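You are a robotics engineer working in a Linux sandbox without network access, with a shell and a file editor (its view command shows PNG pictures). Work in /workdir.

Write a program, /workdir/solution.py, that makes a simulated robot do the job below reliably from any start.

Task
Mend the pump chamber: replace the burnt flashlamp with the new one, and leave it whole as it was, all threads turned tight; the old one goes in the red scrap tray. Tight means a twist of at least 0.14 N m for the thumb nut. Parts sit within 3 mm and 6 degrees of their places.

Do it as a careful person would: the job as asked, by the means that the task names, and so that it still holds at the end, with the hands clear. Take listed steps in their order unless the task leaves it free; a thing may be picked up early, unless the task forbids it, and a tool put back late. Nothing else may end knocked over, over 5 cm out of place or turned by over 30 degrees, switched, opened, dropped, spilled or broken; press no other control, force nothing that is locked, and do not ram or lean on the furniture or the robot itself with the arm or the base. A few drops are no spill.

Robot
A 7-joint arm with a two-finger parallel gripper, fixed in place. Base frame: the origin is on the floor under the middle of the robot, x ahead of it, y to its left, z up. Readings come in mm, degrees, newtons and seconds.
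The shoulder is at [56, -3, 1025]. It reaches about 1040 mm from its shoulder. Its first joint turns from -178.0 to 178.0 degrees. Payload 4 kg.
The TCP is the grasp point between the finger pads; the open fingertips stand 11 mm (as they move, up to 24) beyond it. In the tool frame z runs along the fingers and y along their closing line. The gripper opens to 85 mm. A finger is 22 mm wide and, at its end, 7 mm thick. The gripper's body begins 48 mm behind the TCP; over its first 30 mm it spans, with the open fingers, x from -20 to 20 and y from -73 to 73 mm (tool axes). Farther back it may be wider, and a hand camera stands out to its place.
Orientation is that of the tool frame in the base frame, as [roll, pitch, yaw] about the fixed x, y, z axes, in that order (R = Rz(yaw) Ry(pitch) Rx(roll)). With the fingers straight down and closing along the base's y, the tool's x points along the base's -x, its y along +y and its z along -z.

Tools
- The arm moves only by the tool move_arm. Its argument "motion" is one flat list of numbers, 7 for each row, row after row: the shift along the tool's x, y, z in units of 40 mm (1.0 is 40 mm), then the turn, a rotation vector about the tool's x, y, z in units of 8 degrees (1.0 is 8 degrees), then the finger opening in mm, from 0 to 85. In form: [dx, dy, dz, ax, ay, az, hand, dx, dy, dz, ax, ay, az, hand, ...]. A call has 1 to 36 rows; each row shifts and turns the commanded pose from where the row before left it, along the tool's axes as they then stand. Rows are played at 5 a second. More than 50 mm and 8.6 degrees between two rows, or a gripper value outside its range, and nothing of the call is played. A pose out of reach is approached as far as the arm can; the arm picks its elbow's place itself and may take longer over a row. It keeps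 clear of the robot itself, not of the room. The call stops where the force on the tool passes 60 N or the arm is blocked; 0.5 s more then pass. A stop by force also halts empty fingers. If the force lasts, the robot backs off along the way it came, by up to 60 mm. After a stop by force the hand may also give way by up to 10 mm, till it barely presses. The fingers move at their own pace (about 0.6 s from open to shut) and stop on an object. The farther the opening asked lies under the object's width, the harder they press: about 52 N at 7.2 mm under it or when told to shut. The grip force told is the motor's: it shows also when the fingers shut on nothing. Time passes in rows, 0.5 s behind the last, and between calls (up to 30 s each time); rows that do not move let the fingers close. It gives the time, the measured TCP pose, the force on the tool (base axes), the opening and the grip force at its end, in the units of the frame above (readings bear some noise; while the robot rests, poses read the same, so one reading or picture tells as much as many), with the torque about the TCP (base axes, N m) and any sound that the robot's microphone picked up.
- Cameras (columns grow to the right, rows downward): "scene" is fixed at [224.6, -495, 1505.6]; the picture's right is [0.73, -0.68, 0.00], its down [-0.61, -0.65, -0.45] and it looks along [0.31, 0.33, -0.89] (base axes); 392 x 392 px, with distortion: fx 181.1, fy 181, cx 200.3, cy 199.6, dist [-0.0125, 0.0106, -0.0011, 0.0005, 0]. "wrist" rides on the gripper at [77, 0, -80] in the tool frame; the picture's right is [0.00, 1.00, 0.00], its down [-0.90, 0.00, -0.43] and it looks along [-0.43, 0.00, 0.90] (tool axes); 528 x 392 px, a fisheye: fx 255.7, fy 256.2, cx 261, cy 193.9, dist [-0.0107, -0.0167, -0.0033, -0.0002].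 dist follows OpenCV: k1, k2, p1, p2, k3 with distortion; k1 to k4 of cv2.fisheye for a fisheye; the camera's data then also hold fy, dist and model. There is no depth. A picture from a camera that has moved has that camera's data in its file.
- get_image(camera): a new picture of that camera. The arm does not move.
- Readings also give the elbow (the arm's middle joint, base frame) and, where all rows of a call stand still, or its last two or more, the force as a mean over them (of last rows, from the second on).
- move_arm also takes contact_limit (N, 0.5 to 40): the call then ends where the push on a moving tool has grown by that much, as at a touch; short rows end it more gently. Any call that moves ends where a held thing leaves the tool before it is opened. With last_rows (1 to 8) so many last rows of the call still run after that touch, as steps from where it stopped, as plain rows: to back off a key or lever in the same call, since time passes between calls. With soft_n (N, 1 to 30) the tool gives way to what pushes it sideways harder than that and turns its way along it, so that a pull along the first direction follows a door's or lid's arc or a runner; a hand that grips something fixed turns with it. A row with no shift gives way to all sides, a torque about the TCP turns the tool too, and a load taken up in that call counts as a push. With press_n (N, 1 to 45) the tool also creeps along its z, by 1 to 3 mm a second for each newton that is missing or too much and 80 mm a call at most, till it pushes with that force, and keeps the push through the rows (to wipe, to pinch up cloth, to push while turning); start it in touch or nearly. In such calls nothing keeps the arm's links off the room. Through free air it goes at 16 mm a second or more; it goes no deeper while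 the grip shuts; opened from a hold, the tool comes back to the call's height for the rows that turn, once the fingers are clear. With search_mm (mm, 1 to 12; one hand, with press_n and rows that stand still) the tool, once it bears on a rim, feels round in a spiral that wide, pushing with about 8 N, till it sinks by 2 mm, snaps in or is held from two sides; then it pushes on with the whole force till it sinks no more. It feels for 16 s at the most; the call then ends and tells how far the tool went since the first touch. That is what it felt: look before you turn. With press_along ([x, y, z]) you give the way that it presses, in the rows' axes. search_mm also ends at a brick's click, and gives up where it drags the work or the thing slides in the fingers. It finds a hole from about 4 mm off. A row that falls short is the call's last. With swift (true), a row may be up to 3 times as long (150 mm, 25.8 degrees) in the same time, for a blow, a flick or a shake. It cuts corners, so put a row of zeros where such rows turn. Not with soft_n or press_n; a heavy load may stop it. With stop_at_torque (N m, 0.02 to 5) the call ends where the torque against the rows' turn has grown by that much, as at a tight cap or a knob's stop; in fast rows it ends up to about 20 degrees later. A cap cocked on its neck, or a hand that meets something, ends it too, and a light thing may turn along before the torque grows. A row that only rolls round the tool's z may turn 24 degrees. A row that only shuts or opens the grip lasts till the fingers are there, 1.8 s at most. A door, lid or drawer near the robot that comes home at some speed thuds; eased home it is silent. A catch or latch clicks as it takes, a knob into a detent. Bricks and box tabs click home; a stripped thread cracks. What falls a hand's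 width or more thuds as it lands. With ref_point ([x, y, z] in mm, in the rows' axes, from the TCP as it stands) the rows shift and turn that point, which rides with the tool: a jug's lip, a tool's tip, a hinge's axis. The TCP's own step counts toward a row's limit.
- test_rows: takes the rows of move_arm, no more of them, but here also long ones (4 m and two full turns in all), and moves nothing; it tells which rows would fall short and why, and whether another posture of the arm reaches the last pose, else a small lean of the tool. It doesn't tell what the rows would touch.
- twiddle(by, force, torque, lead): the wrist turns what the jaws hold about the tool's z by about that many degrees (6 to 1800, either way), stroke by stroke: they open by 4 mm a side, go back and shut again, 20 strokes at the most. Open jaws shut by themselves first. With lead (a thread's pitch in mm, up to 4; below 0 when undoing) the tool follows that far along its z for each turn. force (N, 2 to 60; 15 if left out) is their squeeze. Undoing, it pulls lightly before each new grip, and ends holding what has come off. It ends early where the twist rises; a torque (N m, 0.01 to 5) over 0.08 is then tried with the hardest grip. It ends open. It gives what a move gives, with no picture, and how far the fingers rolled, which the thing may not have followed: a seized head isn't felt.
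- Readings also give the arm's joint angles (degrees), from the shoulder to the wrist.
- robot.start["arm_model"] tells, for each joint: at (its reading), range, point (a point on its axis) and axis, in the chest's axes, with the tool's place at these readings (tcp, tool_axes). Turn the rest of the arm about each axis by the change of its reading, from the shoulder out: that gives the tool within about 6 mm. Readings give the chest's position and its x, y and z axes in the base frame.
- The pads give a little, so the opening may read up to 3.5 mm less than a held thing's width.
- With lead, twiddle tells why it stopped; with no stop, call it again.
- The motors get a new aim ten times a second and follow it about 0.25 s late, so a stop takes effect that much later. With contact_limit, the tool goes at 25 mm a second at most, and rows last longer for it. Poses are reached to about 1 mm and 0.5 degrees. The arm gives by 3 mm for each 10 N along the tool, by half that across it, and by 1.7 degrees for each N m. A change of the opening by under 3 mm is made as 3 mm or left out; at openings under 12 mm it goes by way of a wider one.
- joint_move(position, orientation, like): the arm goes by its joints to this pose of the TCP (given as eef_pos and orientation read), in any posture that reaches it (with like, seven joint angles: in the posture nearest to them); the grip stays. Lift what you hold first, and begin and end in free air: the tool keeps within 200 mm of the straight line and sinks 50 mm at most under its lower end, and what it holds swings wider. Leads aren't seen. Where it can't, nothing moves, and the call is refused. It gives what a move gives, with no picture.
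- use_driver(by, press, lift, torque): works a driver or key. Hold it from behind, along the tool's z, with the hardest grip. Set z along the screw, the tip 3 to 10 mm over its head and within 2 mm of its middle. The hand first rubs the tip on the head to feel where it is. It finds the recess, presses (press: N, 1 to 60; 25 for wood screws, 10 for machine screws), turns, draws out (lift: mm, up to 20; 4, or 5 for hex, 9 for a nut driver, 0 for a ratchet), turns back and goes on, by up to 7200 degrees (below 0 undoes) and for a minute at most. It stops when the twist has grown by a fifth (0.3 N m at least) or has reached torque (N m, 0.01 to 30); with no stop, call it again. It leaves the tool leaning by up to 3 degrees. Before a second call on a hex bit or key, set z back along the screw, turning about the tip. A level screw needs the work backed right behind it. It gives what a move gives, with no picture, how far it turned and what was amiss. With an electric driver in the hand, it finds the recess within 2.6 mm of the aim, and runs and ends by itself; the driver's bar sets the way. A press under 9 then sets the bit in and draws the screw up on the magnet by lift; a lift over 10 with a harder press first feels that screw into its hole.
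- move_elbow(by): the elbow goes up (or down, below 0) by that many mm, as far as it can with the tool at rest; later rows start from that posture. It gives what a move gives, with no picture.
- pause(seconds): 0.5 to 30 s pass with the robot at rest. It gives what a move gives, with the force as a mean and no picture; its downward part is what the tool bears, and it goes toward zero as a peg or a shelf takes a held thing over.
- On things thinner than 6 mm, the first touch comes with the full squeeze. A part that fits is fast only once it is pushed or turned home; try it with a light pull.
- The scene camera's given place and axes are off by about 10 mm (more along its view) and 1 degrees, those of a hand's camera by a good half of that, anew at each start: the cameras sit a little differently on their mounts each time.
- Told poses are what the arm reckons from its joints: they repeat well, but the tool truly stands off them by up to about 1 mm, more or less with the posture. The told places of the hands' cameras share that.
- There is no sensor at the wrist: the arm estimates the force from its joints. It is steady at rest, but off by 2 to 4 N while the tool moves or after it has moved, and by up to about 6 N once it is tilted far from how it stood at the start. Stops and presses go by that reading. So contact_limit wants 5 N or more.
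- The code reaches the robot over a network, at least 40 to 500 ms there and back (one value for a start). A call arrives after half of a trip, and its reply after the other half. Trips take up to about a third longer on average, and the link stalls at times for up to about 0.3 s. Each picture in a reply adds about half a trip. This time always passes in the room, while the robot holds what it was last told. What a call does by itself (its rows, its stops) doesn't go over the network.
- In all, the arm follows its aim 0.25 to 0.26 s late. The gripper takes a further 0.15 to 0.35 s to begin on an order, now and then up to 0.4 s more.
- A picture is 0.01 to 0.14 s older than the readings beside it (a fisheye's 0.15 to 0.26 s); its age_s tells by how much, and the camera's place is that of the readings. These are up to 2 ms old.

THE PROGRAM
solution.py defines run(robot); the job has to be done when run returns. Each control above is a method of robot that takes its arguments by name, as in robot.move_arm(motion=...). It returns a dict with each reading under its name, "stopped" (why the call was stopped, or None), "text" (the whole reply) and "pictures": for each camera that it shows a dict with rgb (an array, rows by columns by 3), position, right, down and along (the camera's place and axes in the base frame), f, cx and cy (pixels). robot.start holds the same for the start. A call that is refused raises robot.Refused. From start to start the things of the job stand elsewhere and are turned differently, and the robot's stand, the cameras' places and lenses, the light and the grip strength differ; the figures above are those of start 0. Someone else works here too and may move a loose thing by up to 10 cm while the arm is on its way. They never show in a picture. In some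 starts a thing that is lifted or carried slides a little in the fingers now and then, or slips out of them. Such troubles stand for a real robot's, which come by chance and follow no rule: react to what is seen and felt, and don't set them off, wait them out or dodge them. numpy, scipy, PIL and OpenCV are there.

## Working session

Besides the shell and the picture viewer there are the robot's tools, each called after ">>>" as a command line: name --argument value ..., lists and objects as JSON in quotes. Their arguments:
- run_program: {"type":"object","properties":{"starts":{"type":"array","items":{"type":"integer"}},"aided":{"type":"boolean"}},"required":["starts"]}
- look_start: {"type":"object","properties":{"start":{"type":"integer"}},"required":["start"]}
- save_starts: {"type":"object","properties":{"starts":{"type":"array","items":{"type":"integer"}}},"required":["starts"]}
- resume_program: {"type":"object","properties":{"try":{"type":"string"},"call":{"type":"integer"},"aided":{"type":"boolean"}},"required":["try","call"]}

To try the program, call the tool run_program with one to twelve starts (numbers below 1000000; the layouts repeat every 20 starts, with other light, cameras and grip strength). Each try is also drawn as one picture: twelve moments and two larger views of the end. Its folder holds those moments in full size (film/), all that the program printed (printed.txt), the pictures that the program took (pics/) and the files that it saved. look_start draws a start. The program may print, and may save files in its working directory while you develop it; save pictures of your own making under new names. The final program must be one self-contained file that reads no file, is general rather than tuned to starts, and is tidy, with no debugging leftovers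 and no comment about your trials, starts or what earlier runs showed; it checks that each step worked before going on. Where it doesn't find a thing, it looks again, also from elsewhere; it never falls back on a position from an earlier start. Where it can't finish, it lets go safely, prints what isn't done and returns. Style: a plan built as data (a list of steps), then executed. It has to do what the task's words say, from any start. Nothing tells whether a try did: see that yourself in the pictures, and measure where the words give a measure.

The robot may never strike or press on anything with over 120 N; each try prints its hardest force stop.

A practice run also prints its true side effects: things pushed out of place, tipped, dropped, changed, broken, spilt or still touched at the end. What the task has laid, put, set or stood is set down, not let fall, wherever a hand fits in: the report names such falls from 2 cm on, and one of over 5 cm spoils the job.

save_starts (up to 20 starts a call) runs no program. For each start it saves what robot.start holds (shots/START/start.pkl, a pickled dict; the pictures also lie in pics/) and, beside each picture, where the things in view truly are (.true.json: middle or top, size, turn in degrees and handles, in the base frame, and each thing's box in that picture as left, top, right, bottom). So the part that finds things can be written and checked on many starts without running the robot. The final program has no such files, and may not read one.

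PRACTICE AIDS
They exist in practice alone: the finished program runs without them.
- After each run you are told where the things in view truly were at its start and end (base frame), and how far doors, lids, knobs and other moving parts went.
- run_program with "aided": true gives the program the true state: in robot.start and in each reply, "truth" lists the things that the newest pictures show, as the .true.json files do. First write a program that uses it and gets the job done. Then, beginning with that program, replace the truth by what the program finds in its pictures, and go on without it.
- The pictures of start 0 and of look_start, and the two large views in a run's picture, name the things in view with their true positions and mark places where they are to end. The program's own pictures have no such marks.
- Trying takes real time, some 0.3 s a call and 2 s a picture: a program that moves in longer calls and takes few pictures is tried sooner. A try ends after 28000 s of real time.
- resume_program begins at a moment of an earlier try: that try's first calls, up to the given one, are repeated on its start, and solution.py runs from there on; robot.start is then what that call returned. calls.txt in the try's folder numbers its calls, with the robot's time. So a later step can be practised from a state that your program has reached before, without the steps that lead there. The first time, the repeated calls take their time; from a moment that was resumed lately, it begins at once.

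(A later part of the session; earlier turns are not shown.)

```bash
cd /workdir && cat dev/head.py dev/eye.py
```

```text
"""Replaces the flashlamp of a pump chamber.

The hand camera is first calibrated on the chamber itself. Each thing is then found by laying its outline on the
pictures, the chamber is taken apart and put together again in the order of PLAN, and each step is checked by sight,
touch or sound, and tried afresh if it went wrong. Lengths are in mm, angles in degrees, forces in N.
"""
import functools
import itertools
import re
from dataclasses import dataclass, replace
from typing import Callable

import cv2
import numpy as np
from scipy import ndimage
from scipy.spatial import ConvexHull
from scipy.spatial.transform import Rotation


# ------------------------------------------------------------------------------------------------------ geometry

UP = np.array([0.0, 0.0, 1.0])
DOWN = np.diag([-1.0, 1.0, -1.0])       # the tool's axes when it points straight down
QUARTER_TURNS = Rotation.create_group("O").as_matrix().round()


def turn(vector):
    """The matrix of a rotation vector given in degrees."""
    return Rotation.from_rotvec(np.asarray(vector, float), degrees=True).as_matrix()


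def yawed(angle):
    return turn([0, 0, angle])


def ramp(value, low, high):
    return np.clip((value - low) / (high - low), 0, 1)


def lattice(spans, cell):
    """A grid of points that fills a box, its faces included, at most cell apart."""
    steps = [np.linspace(low, high, int(np.ceil(abs(high - low) / cell)) + 1) for low, high in spans]
    return np.stack(np.meshgrid(*steps, indexing="ij"), -1)


def skin(spans, cell):
    """Points all over the faces of a box."""
    points = lattice(spans, cell)
    inner = np.zeros(points.shape[:3], bool)
    inner[1:-1, 1:-1, 1:-1] = True
    return points[~inner]


def run_along(corners):
    """How far along a line each of its corners lies."""
    return np.r_[0, np.linalg.norm(np.diff(corners, axis=0), axis=1).cumsum()]


def spread_along(corners, count):
    """So many points, evenly spaced along a line with corners."""
    run = run_along(corners)
    return np.column_stack([np.interp(np.linspace(0, run[-1], count), run, values) for values in np.transpose(corners)])


class Pose:
    def __init__(self, position, axes=np.eye(3)):
        self.p, self.R = np.array(position, float), np.array(axes, float)

    def __matmul__(self, other):
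        return Pose(self.place(other.p), self.R @ other.R)

    def place(self, points):
        return np.asarray(points, float) @ self.R.T + self.p

    def local(self, points):
        return (np.asarray(points, float) - self.p) @ self.R

    def inverse(self):
        return Pose(-self.p @ self.R, self.R.T)

    def nudged(self, step):
        """This pose after a shift (mm) and a turn (degrees) along its own axes."""
        return self @ Pose(step[:3], turn(step[3:]))

    def raised(self, height):
        return Pose(self.p + [0, 0, height], self.R)

    def squared_to(self, direction):
        """This pose turned the least that lays one of its axes along a direction."""
        along = direction @ self.R
        nearest = np.abs(along).argmax()
        swing = np.cross(self.R[:, nearest] * np.sign(along[nearest]), direction)
        sine = np.linalg.norm(swing) + 1e-12
        return Pose(self.p, turn(swing / sine * np.degrees(np.arcsin(sine))) @ self.R)

    def step_to(self, other):
        """The shift and turn that nudged needs to make the other pose of this one."""
        return np.r_[self.local(other.p), Rotation.from_matrix(self.R.T @ other.R).as_rotvec(degrees=True)]

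    def is_near(self, other, shift, angle):
        step = self.step_to(other)
        return np.linalg.norm(step[:3]) < shift and np.linalg.norm(step[3:]) < angle

    @property
    def yaw(self):
        return np.degrees(np.arctan2(self.R[1, 0], self.R[0, 0]))

    @property
    def tilt(self):
        return np.degrees(np.arccos(np.clip(self.R[2, 2], -1, 1)))


# -------------------------------------------------------------------------------------------------------- seeing


def hue_mask(rgb, hue, spread, saturation, value):
    """How surely (0 to 1) each colour is of the given hue and at least so strong and bright."""
    hsv = cv2.cvtColor(np.asarray(rgb, np.float32).reshape(-1, 1, 3), cv2.COLOR_RGB2HSV).reshape(rgb.shape)
    off = np.abs((hsv[..., 0] - hue + 180) % 360 - 180)
    return (ramp(off, spread + 4, spread) * ramp(hsv[..., 1], saturation - 0.1, saturation)
            * ramp(hsv[..., 2], 0.7 * value, value))


class Shot:
    """A white-balanced picture of the hand camera with its geometry."""

    def __init__(self, picture, mount, tool, opening):
        rgb = picture["rgb"].astype(np.float32)
        pixels = rgb[::4, ::4].reshape(-1, 3)
        pixels = pixels[(pixels.min(1) > 30) & (pixels.max(1) < 240)]
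        gain = np.ones(3)
        for limit in (0.4, 0.25, 0.15):
            scaled = pixels * gain
            grey = scaled[np.ptp(scaled, axis=1) < limit * scaled.max(1)].mean(0)
            gain *= grey.mean() / grey
        balanced, blown_out = rgb * gain, ramp(rgb, 238, 252)
        self.rgb = (balanced + blown_out * (balanced.max(-1, keepdims=True) - balanced)).astype(np.float32)
        axes = np.column_stack([picture["right"], picture["down"], picture["along"]])
        self.told = Pose(picture["position"], Rotation.from_matrix(axes).as_matrix())
        self.mount, self.tool, self.fingers = mount, tool, finger_solids(opening)
        self.focal = np.array([picture["f"], picture["fy"]], float)
        self.centre = np.array([picture["cx"], picture["cy"]], float)
        self.dist = np.array(picture["dist"], float)

    @property
    def camera(self):
        return self.told.nudged(self.mount)

    def project(self, points, camera=None):
        q = (camera or self.camera).local(points)
        radius = np.hypot(q[..., 0], q[..., 1]) + 1e-9
        angle = np.minimum(np.arctan2(radius, q[..., 2]), 1.5)
        scale = angle * np.polyval(np.r_[self.dist[::-1], 1], angle ** 2) / radius
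        return q[..., :2] * scale[..., None] * self.focal + self.centre

    def shows(self, points):
        """Which points lie in the picture and are not hidden by the hand."""
        pixels, (rows, columns) = self.project(points), self.rgb.shape[:2]
        seen = (pixels > 3).all(-1) & (pixels < [columns - 4, rows - 4]).all(-1)
        seen &= np.linalg.norm(pixels - self.centre, axis=-1) < columns / 2 - 9
        eye, points = self.tool.local(self.camera.p), self.tool.local(points)
        for finger in self.fingers:
            seen &= finger.entry(eye, points) > 1
        return seen

    def sample(self, pixels):
        pixels = pixels.astype(np.float32)
        return cv2.remap(self.rgb, pixels[..., 0], pixels[..., 1], cv2.INTER_CUBIC, borderMode=cv2.BORDER_REPLICATE)


class Paint:
    """A surface's colour: mixes of red, green and blue in which it stands out, and the range of its hue."""

    def __init__(self, mixes, *shade):
        self.mixes, self.shade = np.array(mixes, np.float32).reshape(-1, 3), shade

    def mask(self, rgb):
        return hue_mask(rgb, *self.shade)


BLUE = Paint((-1, 0, 1), 214, 14, 0.35, 22)
YELLOW = Paint((0.5, 0.5, -1), 52, 14, 0.25, 60)
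GOLD = Paint((0.5, 0.5, -1), 45, 13, 0.3, 25)
COPPER = Paint([(1, -0.3, -0.7), (0, 1.5, -1.5)], 19, 11, 0.4, 30)
RED = Paint((1, -0.5, -0.5), 0, 9, 0.4, 50)
DARK = Paint((-1 / 3, -1 / 3, -1 / 3))
GLASS = Paint([(-1.7, 0, 1.7), (-1.4, 0.1, 1.6)])
STEEL = Paint([(1.5, 0, -1.5), (1.2, -0.1, -1.4)])
SOOT = Paint([(-0.6, 0, 0), (2, 0, -2)])


def glare(rgb):
    """How much each colour is that of a yellow or red metal with the light shining off it."""
    red, green, blue = np.moveaxis(rgb, -1, 0)
    return ramp(red, 225, 245) * ramp(red - blue, 15, 45) * ramp(green - blue, 10, 25)


def sooty(rgb):
    warmth = rgb[..., 0] - rgb[..., 2]
    return ramp(rgb[..., 0], 190, 140) * ramp(warmth, 3, 9) * ramp(warmth, 70, 35)


def glassy(rgb):
    return ramp(rgb.min(-1), 40, 170) * (0.5 + 0.5 * ramp(rgb[..., 2] - rgb[..., 0], 0, 15))


def any_of(*colours):
    return lambda rgb: np.max([colour(rgb) for colour in colours], 0)


class Solid:
    """A convex prism: an anticlockwise outline drawn out along one axis."""

    def __init__(self, outline, low, high, paint=None, axis=2):
        outline = np.array(outline, float)
        n = len(outline)
        side = np.roll(outline, -1, 0) - outline
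        side = np.c_[side[:, 1], -side[:, 0], np.zeros(n)] / np.linalg.norm(side, axis=1, keepdims=True)
        points = np.vstack([np.c_[outline, np.full(n, z)] for z in (low, high)])
        self.points = np.roll(points, axis + 1, 1)
        self.normals = np.roll(np.vstack([side, [0, 0, -1], [0, 0, 1]]), axis + 1, 1)
        self.offsets = (self.points @ self.normals.T).max(0)
        self.edges = np.array([edge for i in range(n) for edge in (
            (i, (i + 1) % n, i, n), (n + i, n + (i + 1) % n, i, n + 1), (i, n + i, (i - 1) % n, i))])
        self.paint = paint

    def holds(self, points):
        return (points @ self.normals.T <= self.offsets).all(-1)

    def entry(self, eye, points):
        """At what share of the way from the eye to each point its ray enters the solid (inf: never)."""
        speed = (points - eye) @ self.normals.T
        share = (self.offsets - self.normals @ eye) / np.where(np.abs(speed) < 1e-9, 1e-9, speed)
        enter = np.where(speed < 0, share, 0).max(-1)
        return np.where(enter < np.where(speed >= 0, share, np.inf).min(-1), enter, np.inf)

    def rim(self, eye, spacing):
        """Points on the outline that the eye sees, with the directions along it and out of it."""
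        facing = self.normals @ eye > self.offsets
        points, along, outward = [], [], []
        for a, b, one, other in self.edges[facing[self.edges[:, 2]] != facing[self.edges[:, 3]]]:
            edge = self.points[b] - self.points[a]
            length = np.linalg.norm(edge)
            if length < 0.6:
                continue
            n = max(1, int(length / spacing))
            out = np.cross(edge, self.points[a] - eye)
            out *= np.sign(out @ (self.normals[one] + self.normals[other])) / np.linalg.norm(out)
            points.append(self.points[a] + edge * ((np.arange(n) + 0.5) / n)[:, None])
            along += [edge / length] * n
            outward += [out] * n
        return np.vstack(points), np.array(along), np.array(outward)


def box(x, y, z, paint=None):
    (x0, x1), (y0, y1), (z0, z1) = [(-v / 2, v / 2) if np.isscalar(v) else sorted(v) for v in (x, y, z)]
    return Solid([(x0, y0), (x1, y0), (x1, y1), (x0, y1)], z0, z1, paint)


def rod(diameter, low, high, paint=None, axis=2, centre=(0, 0)):
    angles = np.arange(20) * np.pi / 10
    return Solid(np.c_[np.cos(angles), np.sin(angles)] * diameter * 0.503 + centre, low, high, paint, axis)


def channel(length, width, height, wall, roof, paint):
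    return [box(length, width, (height / 2 - roof, height / 2), paint)] + [
        box(length, (s * width / 2, s * (width / 2 - wall)), height, paint) for s in (-1, 1)]


def fingertip(opening):
    """How far the fingertips stand beyond the TCP."""
    return np.interp(opening, [20, 40, 57, 72, 85], [24, 22.5, 19.7, 16, 11])


def finger_solids(opening):
    tip, half = fingertip(opening), opening / 2
    return [box(70, 90, (-90, -50))] + [solid for s in (-1, 1) for solid in (
        box(24, (s * (half + 1.5), s * (half + 13)), (tip - 40, tip + 1)),
        box(40, (s * (half + 1.5), s * 75), (-70, tip - 34)))]


def outline(shot, solids, pose, spacing=2.5):
    """The points of a thing's outline that a shot shows: in the thing's axes, in pixels, their normals, paints."""
    eye = pose.local(shot.camera.p)
    found = []
    for solid in solids:
        if solid.paint is None:
            continue
        points, along, outward = solid.rim(eye, spacing)
        seen = shot.shows(pose.place(points))
        for other in solids:
            if other is not solid:
                entry = other.entry(eye, points + outward * 0.6)
                seen &= np.isinf(entry) if other.paint is solid.paint else entry > 0.99
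        pixels, ahead, beside = [shot.project(pose.place(points + d * 0.5)) for d in (0, along, outward)]
        normals = (ahead - pixels) @ [[0, 1], [-1, 0]]
        normals *= np.sign((normals * (beside - pixels)).sum(1, keepdims=True))
        normals /= np.linalg.norm(normals, axis=1, keepdims=True) + 1e-9
        if seen.any():
            found.append((points[seen], pixels[seen], normals[seen], solid.paint))
    return found


def match_edges(shot, solids, pose, reach):
    """Seeks the colour edge within reach (pixels) of each outline point."""
    steps = np.arange(-reach - 2.5, reach + 2.6, 0.5)
    matches = []
    for points, pixels, normals, paint in outline(shot, solids, pose):
        line = pixels[:, None] + steps[:, None] * normals[:, None]
        colours = np.mean([shot.sample(line + k * normals[:, None, ::-1] * [1, -1]) for k in (-1, 0, 1)], 0)
        level = colours @ paint.mixes.T
        fall = np.maximum(level[:, 3:-5] + level[:, 2:-6] - level[:, 5:-3] - level[:, 6:-2], 0).max(-1) / 2
        score = fall[:, 1:-1] * (fall[:, 1:-1] >= np.maximum(fall[:, :-2], fall[:, 2:]))
        if paint.shade:
            mask = paint.mask(colours)
            score = score * mask[:, 1:-9] * (1 - 0.9 * mask[:, 10:])
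        best = np.argmax(np.minimum(score, 25 + 0.2 * score) * np.exp(-(steps[5:-5] / reach) ** 2), 1)
        rows = np.arange(len(best))
        before, peak, after = [fall[rows, best + k] for k in range(3)]
        offset = steps[best + 5] + np.clip(0.25 * (after - before) / np.maximum(2 * peak - before - after, 1e-3), -1, 1)
        matches.append((points, pixels + offset[:, None] * normals, normals, ramp(score[rows, best], 4, 20)))
    return [np.concatenate(column) for column in zip(*matches)]


def settle(residuals, state, sigma, weights, scale):
    """Robust least squares; sigma holds how far each unknown is expected to lie from zero."""
    state = state.copy()
    free = np.flatnonzero(sigma)
    for _ in range(4):
        error = residuals(state)
        slopes = np.column_stack([residuals(state + 0.02 * np.eye(len(state))[i]) - error for i in free]) / 0.02
        weighted = slopes.T * weights / (1 + (error / scale) ** 2) ** 2
        prior = 1 / sigma[free] ** 2
        state[free] -= np.linalg.solve(weighted @ slopes + np.diag(prior), weighted @ error + prior * state[free])
    return state


def fit(shots, solids, guess, sigma, reaches=(8, 4, 2, 1.5), calibrate=False):
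    """Lays a thing's outline on the shots. Gives its pose and the share of the outline that lies on an edge.

    The share is taken for its ends and for its sides, and the lesser counts. With calibrate, the camera's seat on
    its mount is fitted too; edges found from afar then count for little, as they could lead it astray.
    """
    mount = shots[0].mount
    state = np.r_[np.zeros(6), mount]
    sigma = np.r_[sigma, np.multiply([4, 4, 8, 0.5, 0.5, 0.5], calibrate)]

    def residuals(state):
        pose = guess.nudged(state[:6])
        return np.concatenate([((shot.project(pose.place(points), shot.told.nudged(state[6:])) - pixels)
                                * normals).sum(1) for shot, (points, pixels, normals, _) in matches])

    for reach in reaches:
        matches = [(shot, match_edges(shot, solids, guess.nudged(state[:6]), reach)) for shot in shots]
        matches = [(shot, match) for shot, match in matches if match]
        if not matches:
            return guess, 0.0
        weights = np.concatenate([match[3] for _, match in matches])
        state = settle(residuals, state, sigma, weights * (1.5 / reach) ** (2 * calibrate), 0.8 * reach)
        mount[:] = state[6:]
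    error = residuals(state)
    on_edge = (weights > 0.2) & (np.abs(error) < 1.2)
    level_axes = np.argsort(np.abs(guess.R[2]))[:2]
    leverage = [(residuals(state + np.eye(12)[axis]) - error) ** 2 + 1e-9 for axis in level_axes]
    return guess.nudged(state[:6]), min(np.average(on_edge, weights=share) for share in leverage)


def evidence(shots, solids, pose):
    """How many points of a thing's outline lie on an edge, less half of those that do not."""
    total = 0
    for shot in shots:
        match = match_edges(shot, solids, pose, 1.5)
        if match:
            points, pixels, normals, weights = match
            error = ((shot.project(pose.place(points)) - pixels) * normals).sum(1)
            total += np.where((weights > 0.2) & (np.abs(error) < 1), 1, -0.5).sum()
    return total


def seek(shots, face, colour, centre, radius, levels):
    """Level poses near centre at which all shots show a patch of this colour, the likeliest first.

    The face gives the patch's length, its width and its height over the thing's middle.
    """
    length, width, rise = face
    cell = max(2.0, width / 12)
    border = max(6.0, 2 * cell)

    def grid(span):
        steps = np.arange(-int(span / cell), int(span / cell) + 1) * cell
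        return np.stack(np.meshgrid(steps, steps, [0.0]), -1)[:, :, 0]

    offsets, patch = grid(radius + length / 2 + border), grid(np.hypot(length, width) / 2 + border)
    stencils = {}
    for yaw in range(0, 180, 4 if length > 4 * width else 10):
        beyond = (np.abs(patch @ yawed(yaw))[..., :2] - [length / 2, width / 2]).max(-1)
        face, ring = beyond < 0, (beyond > 1) & (beyond < 1 + border)
        stencils[yaw] = (face / face.sum() - ring / ring.sum()).astype(np.float32)
    best = np.zeros(offsets.shape)
    for level in levels:
        points = offsets + [centre[0], centre[1], level + rise]
        plans = [np.where(shot.shows(points), colour(shot.sample(shot.project(points))), np.nan) for shot in shots]
        plan = np.nan_to_num(np.fmin.reduce(plans)).astype(np.float32)
        for yaw, stencil in stencils.items():
            score = cv2.filter2D(plan, -1, stencil)
            better = score > best[..., 0]
            best[better, 0], best[better, 1:] = score[better], (level, yaw)
    scores = best[..., 0] * (np.linalg.norm(offsets, axis=-1) < radius)
    poses = []
    while scores.max() > 0.15 and len(poses) < 8:
        at = np.unravel_index(scores.argmax(), scores.shape)
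        poses.append(Pose(offsets[at] + [centre[0], centre[1], best[at][1]], yawed(best[at][2])))
        apart = np.abs((offsets - offsets[at]) @ poses[-1].R)
        scores[(apart[..., 0] < 0.7 * length) & (apart[..., 1] < width)] = 0
    return poses


def carve(shots, colour, grid):
    """How surely each point of a grid lies within something of this colour, by the two shots that doubt it most."""
    points = grid.reshape(len(grid), -1, 3)
    views = [np.where(shot.shows(points), colour(shot.sample(shot.project(points))), np.nan) for shot in shots]
    return np.nan_to_num(np.sort(views, 0)[:2].mean(0)).reshape(grid.shape[:3])


def tumble(grid, filled, solids, rng, tries=300):
    """Poses, any way up, at which a thing fills what has been carved out of a grid, the likeliest first."""
    hull = ConvexHull(np.vstack([solid.points for solid in solids]))
    size, corner, cell = hull.max_bound - hull.min_bound, grid[0, 0, 0], grid[1, 1, 1] - grid[0, 0, 0]
    cloud = rng.uniform(hull.min_bound - 6, hull.max_bound + 6, (5000, 3))
    beyond = (np.c_[cloud, np.ones(len(cloud))] @ hull.equations.T).max(1)
    probes = np.vstack([cloud[(beyond < -1) & (beyond > -6)][:120], cloud[beyond > 1.5][:120]])

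    def score(states):
        places = probes @ turn(-states[:, 3:]) + states[:, None, :3]
        values = ndimage.map_coordinates(filled, np.moveaxis((places - corner) / cell, -1, 0), order=1)
        return values[:, :120].mean(1) - values[:, 120:].mean(1)

    odds = ndimage.uniform_filter(filled.astype(float), int(size.min() / cell.max())).clip(0).ravel() ** 3 + 1e-12
    states = np.c_[rng.choice(grid.reshape(-1, 3), tries, p=odds / odds.sum()), rng.normal(0, 70, (tries, 3))]
    best = score(states)
    for spread in np.geomspace(1, 0.1, 120):
        steps = rng.normal(0, spread, states.shape) * rng.random((tries, 1)) * np.repeat([0.15 * size.max(), 40], 3)
        scores = score(states + steps)
        better = scores > best
        states[better] += steps[better]
        best[better] = scores[better]
    return [Pose(states[i, :3], turn(states[i, 3:])) for i in np.argsort(-best) if best[i] > 0.12]
```

```bash
cd /workdir && cat dev/cases.py dev/v1.py dev/sm.sh dev/ver.py dev/probe.py; ls runs/034_start459 | head -120
```

```text
import pickle,glob,re,ast,numpy as np,cv2,sys
import sol
from sol import *
def load(f):
    r=pickle.load(open(f,'rb')); tool=Pose(r['arm']['eef_pos'],Rotation.from_euler('xyz',r['arm']['orientation'],degrees=True).as_matrix())
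    sh=Shot(r['pictures']['wrist'], r['mount'], tool, r['arm']['grip_width']); sh.truth=r.get('truth',[]); sh.name=f; sh.chamber=Pose(*r['chamber']) if 'chamber' in r else None
    return sh
def cases(pat='015'):
    for d in sorted(glob.glob(f'/workdir/runs/{pat}_*')):
        for l in open(d+'/log.txt'):
            if l.startswith('LIES'):
                name=l[5:l.index('{')].strip(); t=ast.literal_eval(l[l.index('{'):l.index('}')+1]); n=name.replace(' ','')
                fr=np.array([float(v) for v in l[l.rindex('[')+1:-2].split()])
                wide=sorted(glob.glob(f'{d}/*_wide-{n}_take_off-view_from_above.pkl'))[:4]; close=sorted(glob.glob(f'{d}/*_close-{n}_take_off.pkl'))[:4]
                if len(close)==4: yield d[-3:],name,t,fr,wide,close
def tile(ims,cols,out='/workdir/m.png'):
    h=max(m.shape[0] for m in ims); w=max(m.shape[1] for m in ims); rows=-(-len(ims)//cols)
    W=np.zeros((h*rows,w*cols,3),np.uint8)
    for i,m in enumerate(ims): W[i//cols*h:i//cols*h+m.shape[0], i%cols*w:i%cols*w+m.shape[1]]=m
    cv2.imwrite(out,W)
def patch(sh,centre,mm,size=130,img=None,pts=None):
    c=sh.project(np.array(centre,float)); r=mm*255/np.linalg.norm(sh.camera.p-centre); k=size/(2*r)
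    M=np.array([[k,0,size/2-k*c[0]],[0,k,size/2-k*c[1]]])
    im=cv2.warpAffine(np.clip(sh.rgb[:,:,::-1] if img is None else img,0,255).astype(np.uint8),M,(size,size),flags=cv2.INTER_CUBIC)
    for p,col in (pts or []): cv2.circle(im,tuple(np.round(M@[*p,1]).astype(int).tolist()),0,col,-1)
    return im
# offline: identify on the dropped cases
import time, sys
from cases import *
class FakeRobot:
    start={}
    class Refused(Exception): pass
def mkjob(chamber):
    j=Job(FakeRobot()); j.chamber=chamber; j.bench=chamber.p[2]+BENCH_LEVEL
    for name,(_,seat) in PARTS.items(): j.parts[name].pose=j.parts[name].seat=chamber@Pose(seat)
    return j
if __name__=='__main__':
  ims=[]
  for s,name,t,fr,wide,close in cases():
    if name=='burnt lamp': continue
    shots=[load(f) for f in close]
    j=mkjob(shots[0].chamber); part=j.parts[name]
    c=np.array(t['centre'])
    part.pose=Pose(c+[30,20,30],j.chamber.R)
    t0=time.time()
    pose=j.identify(part,shots,c+np.random.default_rng(1).normal(0,4,3))
    dt=time.time()-t0
    if pose is None: print(s,name,'NONE',t.get('tilt'),np.round(c), '%.1fs'%dt); continue
    print(s,name,'err',np.round(pose.p-c,1),'tilt %.0f true %s'%(pose.tilt,t.get('tilt')),'z %.0f'%c[2],'%.1fs'%dt,flush=True)
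#!/bin/bash
# summary of a run number
for d in /workdir/runs/$1_start*; do
  echo "## ${d##*/} $(grep -c '^  pic' $d/log.txt) pics; $(tail -1 $d/log.txt | cut -c1-60) $(cut -c1-70 $d/printed.txt | grep -v '^The flashlamp')"
  grep -E "TROUBLE|CRASH" $d/log.txt | cut -c13-110 | sed 's/ injected/*/' | uniq -c | sed 's/^ *1 //; s/^ *//' | tr '\n' '|'; echo
  grep -E "stopped" $d/log.txt | grep -vE "as much as was asked|left the tool" | cut -c1-220
done
# last true pose of each inner part against its first one, and how far each nut was turned past its first touch
import sys,glob,re,ast,numpy as np
for d in sorted(sum([glob.glob(f'/workdir/runs/{n}_start*') for n in sys.argv[1:]],[])):
    T=[]; step=''; ins={}
    for l in open(d+'/log.txt'):
        if l.startswith('=== STEP'): step=l[9:].strip()
        if l.strip().startswith('truth'): T.append((step,)+ast.literal_eval(l.strip()[6:]))
    c=np.array([t for t in T if t[1]=='chamber cover'][0][2]); out=[]
    for name,seats in (('new flashlamp',[(0,0,0)]),('contact clip',[(0,65,4),(0,-65,4)]),('reflector hood',[(0,0,-4)]),('chamber cover',[(0,0,0)]),('thumb nut',[(0,99,34),(0,-99,34)])):
        for s in seats:
            near=[t for t in T if t[1]==name and t[0].startswith(('put_on','check')) and np.linalg.norm((np.array(t[2])-c-s)[:2])<20]
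            t=near[-1]; e=np.array(t[2])-c-s
            if name=='thumb nut':
                held=[u for u in near if u[2][2]>c[2]+45]
                out.append('nut %.1f d%+.0f'%(np.linalg.norm(e),(t[3]-held[-1][3]+180)%360-180))
            else: out.append('%s %.1f/%.0f'%(name.split()[-1][-5:],np.linalg.norm(e),max(abs((t[3]+180)%180-90),t[4] or 0)))
    print(d[-3:],' '.join(out))


# ======== dev instrumentation (never in the final program)
import pickle as _pk, sys as _sys, traceback as _tb
_LOG = open('log.txt', 'w')
def log(*a): print(*a, file=_LOG, flush=True)
def _f(v, n=1): return '[' + ' '.join('%.*f' % (n, x) for x in np.ravel(v)) + ']'
def _who(skip=('call', 'play', 'look', '_call', '_look', 'follow', '_fit', '<listcomp>', '<lambda>', 'attempt', '_attempt', 'run', '_run', '<module>')):
    f = _sys._getframe(1); out = []
    while f and f.f_code.co_name != 'attempt':
        if f.f_code.co_name not in skip and not f.f_code.co_name.startswith('_'): out.append(f.f_code.co_name)
        f = f.f_back
    return '.'.join(out[::-1][-4:])
_S = {'n': 0, 'step': '', 'job': None, 'seen': set()}
_call0 = Arm.call
def _call(self, control, **kw):
    try: return _call0(self, control, **kw)
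    finally:
        r = self.reply
        extra = [l[:160] for l in r['text'].split('\n') if not l.startswith(('clock','eef_pos','orientation','contact_force','torque:','grip_width','grasp_force','joint angles','elbow','chest','joints allow','mean force','stopped'))]
        log('   ', _who(), r['clock'], _f(r['eef_pos']), _f(r['orientation']), 'F', _f(r['contact_force'], 0), 'w', r['grip_width'], r['grasp_force'], (r['stopped'] or '')[:90], extra or '')
Arm.call = _call
def _look(self):
    rep = dict(self.robot.get_image(camera='wrist')); rep['arm'] = {k: v for k, v in self.reply.items() if k != 'pictures'}
    rep['mount'] = self.mount.copy(); j = _S['job']; _S['n'] += 1
    if j.chamber: rep['chamber'] = (j.chamber.p, j.chamber.R)
    name = '%03d_%s_%s' % (_S['n'], _S['step'], _who().replace('.', '-'))
    _pk.dump(rep, open(name + '.pkl', 'wb')); log('  pic', name)
    for t in rep.get('truth', []):
        st = (t['name'], tuple(t.get('centre', t.get('top'))), t.get('yaw'), t.get('tilt'))
        if st not in _S['seen']: _S['seen'].add(st); log('        truth', st)
    sh = Shot(rep['pictures']['wrist'], self.mount, self.tool, self.width); sh.truth = rep.get('truth', [])
    return sh
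Arm.look = _look
_fit0 = fit
def fit(shots, solids, guess, *a, **kw):
    pose, share = _fit0(shots, solids, guess, *a, **kw)
    log('  fit', _who(), 'share %.2f' % share, 'step', _f(guess.step_to(pose)), 'at', _f(pose.p), 'yaw %.1f' % pose.yaw, _f(shots[0].mount, 2) if kw.get('calibrate') else '')
    return pose, share
_lower0 = Job.lower_onto
def _lower(self, pose):
    h = _lower0(self, pose); e = pose.local((self.arm.tool @ self.in_hand).p); e2 = self.held.seat.local((self.arm.tool @ self.in_hand).p)
    log('  TOUCH', _S['step'], 'h %.1f' % h, 'off aim', _f(e[:2]), 'off seat', _f(e2[:2]) if abs(e2[:2]).max() < 9 else '-'); return h
Job.lower_onto = _lower
_attempt0 = Job.attempt
def _attempt(self, action, part):
    _S['job'] = self; _S['step'] = action.__name__.strip('<>') + ('-' + part.name.replace(' ', '') if part else '')
    log('=== STEP', _S['step'])
    def _act(job, p):
        try: return action(job, p)
        except Trouble as t: log('!!! TROUBLE', _S['step'], t); _S['troubles'] = _S.get('troubles', 0) + 1; raise
    return _attempt0(self, _act, part)
Job.attempt = _attempt
_run0 = run
def run(robot):
    try: _run0(robot); log('END')
    except Exception: log('CRASH', _tb.format_exc()); raise
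001_measure_chamber_measure_chamber-spot_chamber.pkl
002_measure_chamber_measure_chamber-spot_chamber.pkl
003_measure_chamber_measure_chamber.pkl
004_measure_chamber_measure_chamber.pkl
005_measure_chamber_measure_chamber.pkl
006_measure_chamber_measure_chamber.pkl
007_measure_chamber_measure_chamber.pkl
008_measure_chamber_measure_chamber.pkl
009_measure_chamber_measure_chamber.pkl
010_measure_chamber_measure_chamber.pkl
011_measure_chamber_measure_chamber.pkl
012_measure_chamber_measure_chamber.pkl
013_measure_chamber_measure_chamber.pkl
014_find_tray_find_level-survey-view_from_above-look_from.pkl
015_find_tray_find_level-survey-view_from_above-look_from.pkl
016_find_new_lamp-newlamp_find_level-survey-view_from_above-look_from.pkl
017_find_new_lamp-newlamp_find_level-survey-view_from_above-look_from.pkl
018_take_off-rightnut_take_off-fetch-reach_for.pkl
019_take_off-rightnut_reach_for-approach-there-confirm.pkl
020_take_off-rightnut_reach_for-approach-there-confirm.pkl
021_take_off-rightnut_fetch-reach_for-approach-confirm.pkl
022_take_off-rightnut_take_off-fetch-reach_for-pick_up.pkl
023_take_off-rightnut_take_off-set_aside-set_down-check_load.pkl
024_take_off-rightnut_take_off-set_aside-confirm.pkl
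025_take_off-leftnut_take_off-fetch-reach_for.pkl
026_take_off-leftnut_reach_for-approach-there-confirm.pkl
027_take_off-leftnut_reach_for-approach-there-confirm.pkl
028_take_off-leftnut_fetch-reach_for-approach-confirm.pkl
029_take_off-leftnut_take_off-fetch-reach_for-pick_up.pkl
030_take_off-leftnut_take_off-set_aside-set_down-check_load.pkl
031_take_off-leftnut_take_off-set_aside-confirm.pkl
032_take_off-cover_take_off-fetch-reach_for.pkl
033_take_off-cover_reach_for-approach-there-confirm.pkl
034_take_off-cover_reach_for-approach-there-confirm.pkl
035_take_off-cover_fetch-reach_for-approach-confirm.pkl
036_take_off-cover_take_off-fetch-reach_for-pick_up.pkl
037_take_off-cover_take_off-set_aside-set_down-check_load.pkl
038_take_off-cover_take_off-set_aside-confirm.pkl
039_take_off-hood_take_off-fetch-reach_for.pkl
040_take_off-hood_reach_for-approach-there-confirm.pkl
041_take_off-hood_reach_for-approach-there-confirm.pkl
042_take_off-hood_fetch-reach_for-approach-confirm.pkl
043_take_off-hood_take_off-fetch-reach_for-pick_up.pkl
044_take_off-hood_take_off-set_aside-set_down-check_load.pkl
045_take_off-hood_take_off-set_aside-confirm.pkl
046_take_off-leftclip_take_off-fetch-reach_for.pkl
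047_take_off-leftclip_reach_for-approach-there-confirm.pkl
048_take_off-leftclip_reach_for-approach-there-confirm.pkl
049_take_off-leftclip_fetch-reach_for-approach-confirm.pkl
050_take_off-leftclip_take_off-fetch-reach_for-pick_up.pkl
051_take_off-leftclip_search-find_loose-views_round-look_from.pkl
052_take_off-leftclip_search-find_loose-views_round-look_from.pkl
053_take_off-leftclip_search-find_loose-views_round-look_from.pkl
054_take_off-leftclip_search-find_loose-views_round-look_from.pkl
055_take_off-leftclip_take_off-fetch-reach_for.pkl
056_take_off-leftclip_reach_for-approach-there-confirm.pkl
057_take_off-leftclip_reach_for-approach-there-confirm.pkl
058_take_off-leftclip_fetch-reach_for-approach-confirm.pkl
059_take_off-leftclip_search-find_loose-views_round-look_from.pkl
060_take_off-leftclip_search-find_loose-views_round-look_from.pkl
061_take_off-leftclip_search-find_loose-views_round-look_from.pkl
062_take_off-leftclip_search-find_loose-views_round-look_from.pkl
063_take_off-leftclip_search-find_loose-views_round-look_from.pkl
064_take_off-leftclip_search-find_loose-views_round-look_from.pkl
065_take_off-leftclip_search-find_loose-views_round-look_from.pkl
066_take_off-leftclip_search-find_loose-views_round-look_from.pkl
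067_take_off-leftclip_search-find_loose-views_round-look_from.pkl
068_take_off-leftclip_search-find_loose-views_round-look_from.pkl
069_take_off-leftclip_search-find_loose-views_round-look_from.pkl
070_take_off-leftclip_search-find_loose-views_round-look_from.pkl
071_take_off-leftclip_find_loose-survey-view_from_above-look_from.pkl
072_take_off-leftclip_find_loose-survey-view_from_above-look_from.pkl
073_take_off-leftclip_find_loose-survey-view_from_above-look_from.pkl
074_take_off-leftclip_find_loose-survey-view_from_above-look_from.pkl
075_take_off-leftclip_search-find_loose-views_round-look_from.pkl
076_take_off-leftclip_search-find_loose-views_round-look_from.pkl
077_take_off-leftclip_search-find_loose-views_round-look_from.pkl
078_take_off-leftclip_search-find_loose-views_round-look_from.pkl
079_take_off-leftclip_search-find_loose-views_round-look_from.pkl
080_take_off-leftclip_search-find_loose-views_round-look_from.pkl
081_take_off-leftclip_search-find_loose-views_round-look_from.pkl
082_take_off-leftclip_search-find_loose-views_round-look_from.pkl
083_take_off-leftclip_search-find_loose-views_round-look_from.pkl
084_take_off-leftclip_search-find_loose-views_round-look_from.pkl
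085_take_off-leftclip_search-find_loose-views_round-look_from.pkl
086_take_off-leftclip_search-find_loose-views_round-look_from.pkl
087_take_off-leftclip_search-find_loose-views_round-look_from.pkl
088_take_off-leftclip_search-find_loose-views_round-look_from.pkl
089_take_off-leftclip_search-find_loose-views_round-look_from.pkl
090_take_off-leftclip_search-find_loose-views_round-look_from.pkl
091_take_off-leftclip_search-find_loose-views_round-look_from.pkl
092_take_off-leftclip_search-find_loose-views_round-look_from.pkl
093_take_off-leftclip_search-find_loose-views_round-look_from.pkl
094_take_off-leftclip_search-find_loose-views_round-look_from.pkl
095_take_off-leftclip_find_loose-survey-view_from_above-look_from.pkl
096_take_off-leftclip_find_loose-survey-view_from_above-look_from.pkl
097_take_off-leftclip_find_loose-survey-view_from_above-look_from.pkl
098_take_off-leftclip_find_loose-survey-view_from_above-look_from.pkl
099_take_off-leftclip_search-find_loose-views_round-look_from.pkl
100_take_off-leftclip_search-find_loose-views_round-look_from.pkl
101_take_off-leftclip_search-find_loose-views_round-look_from.pkl
102_take_off-leftclip_search-find_loose-views_round-look_from.pkl
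103_take_off-leftclip_search-find_loose-views_round-look_from.pkl
104_take_off-leftclip_search-find_loose-views_round-look_from.pkl
105_take_off-leftclip_search-find_loose-views_round-look_from.pkl
106_take_off-leftclip_search-find_loose-views_round-look_from.pkl
107_take_off-leftclip_search-find_loose-views_round-look_from.pkl
108_take_off-leftclip_search-find_loose-views_round-look_from.pkl
109_take_off-leftclip_search-find_loose-views_round-look_from.pkl
110_take_off-leftclip_search-find_loose-views_round-look_from.pkl
111_take_off-leftclip_search-find_loose-views_round-look_from.pkl
112_take_off-leftclip_search-find_loose-views_round-look_from.pkl
113_take_off-leftclip_search-find_loose-views_round-look_from.pkl
114_take_off-leftclip_search-find_loose-views_round-look_from.pkl
115_take_off-leftclip_search-find_loose-views_round-look_from.pkl
116_take_off-leftclip_search-find_loose-views_round-look_from.pkl
117_take_off-leftclip_search-find_loose-views_round-look_from.pkl
118_take_off-leftclip_search-find_loose-views_round-look_from.pkl
119_take_off-leftclip_find_loose-survey-view_from_above-look_from.pkl
120_take_off-leftclip_find_loose-survey-view_from_above-look_from.pkl
```

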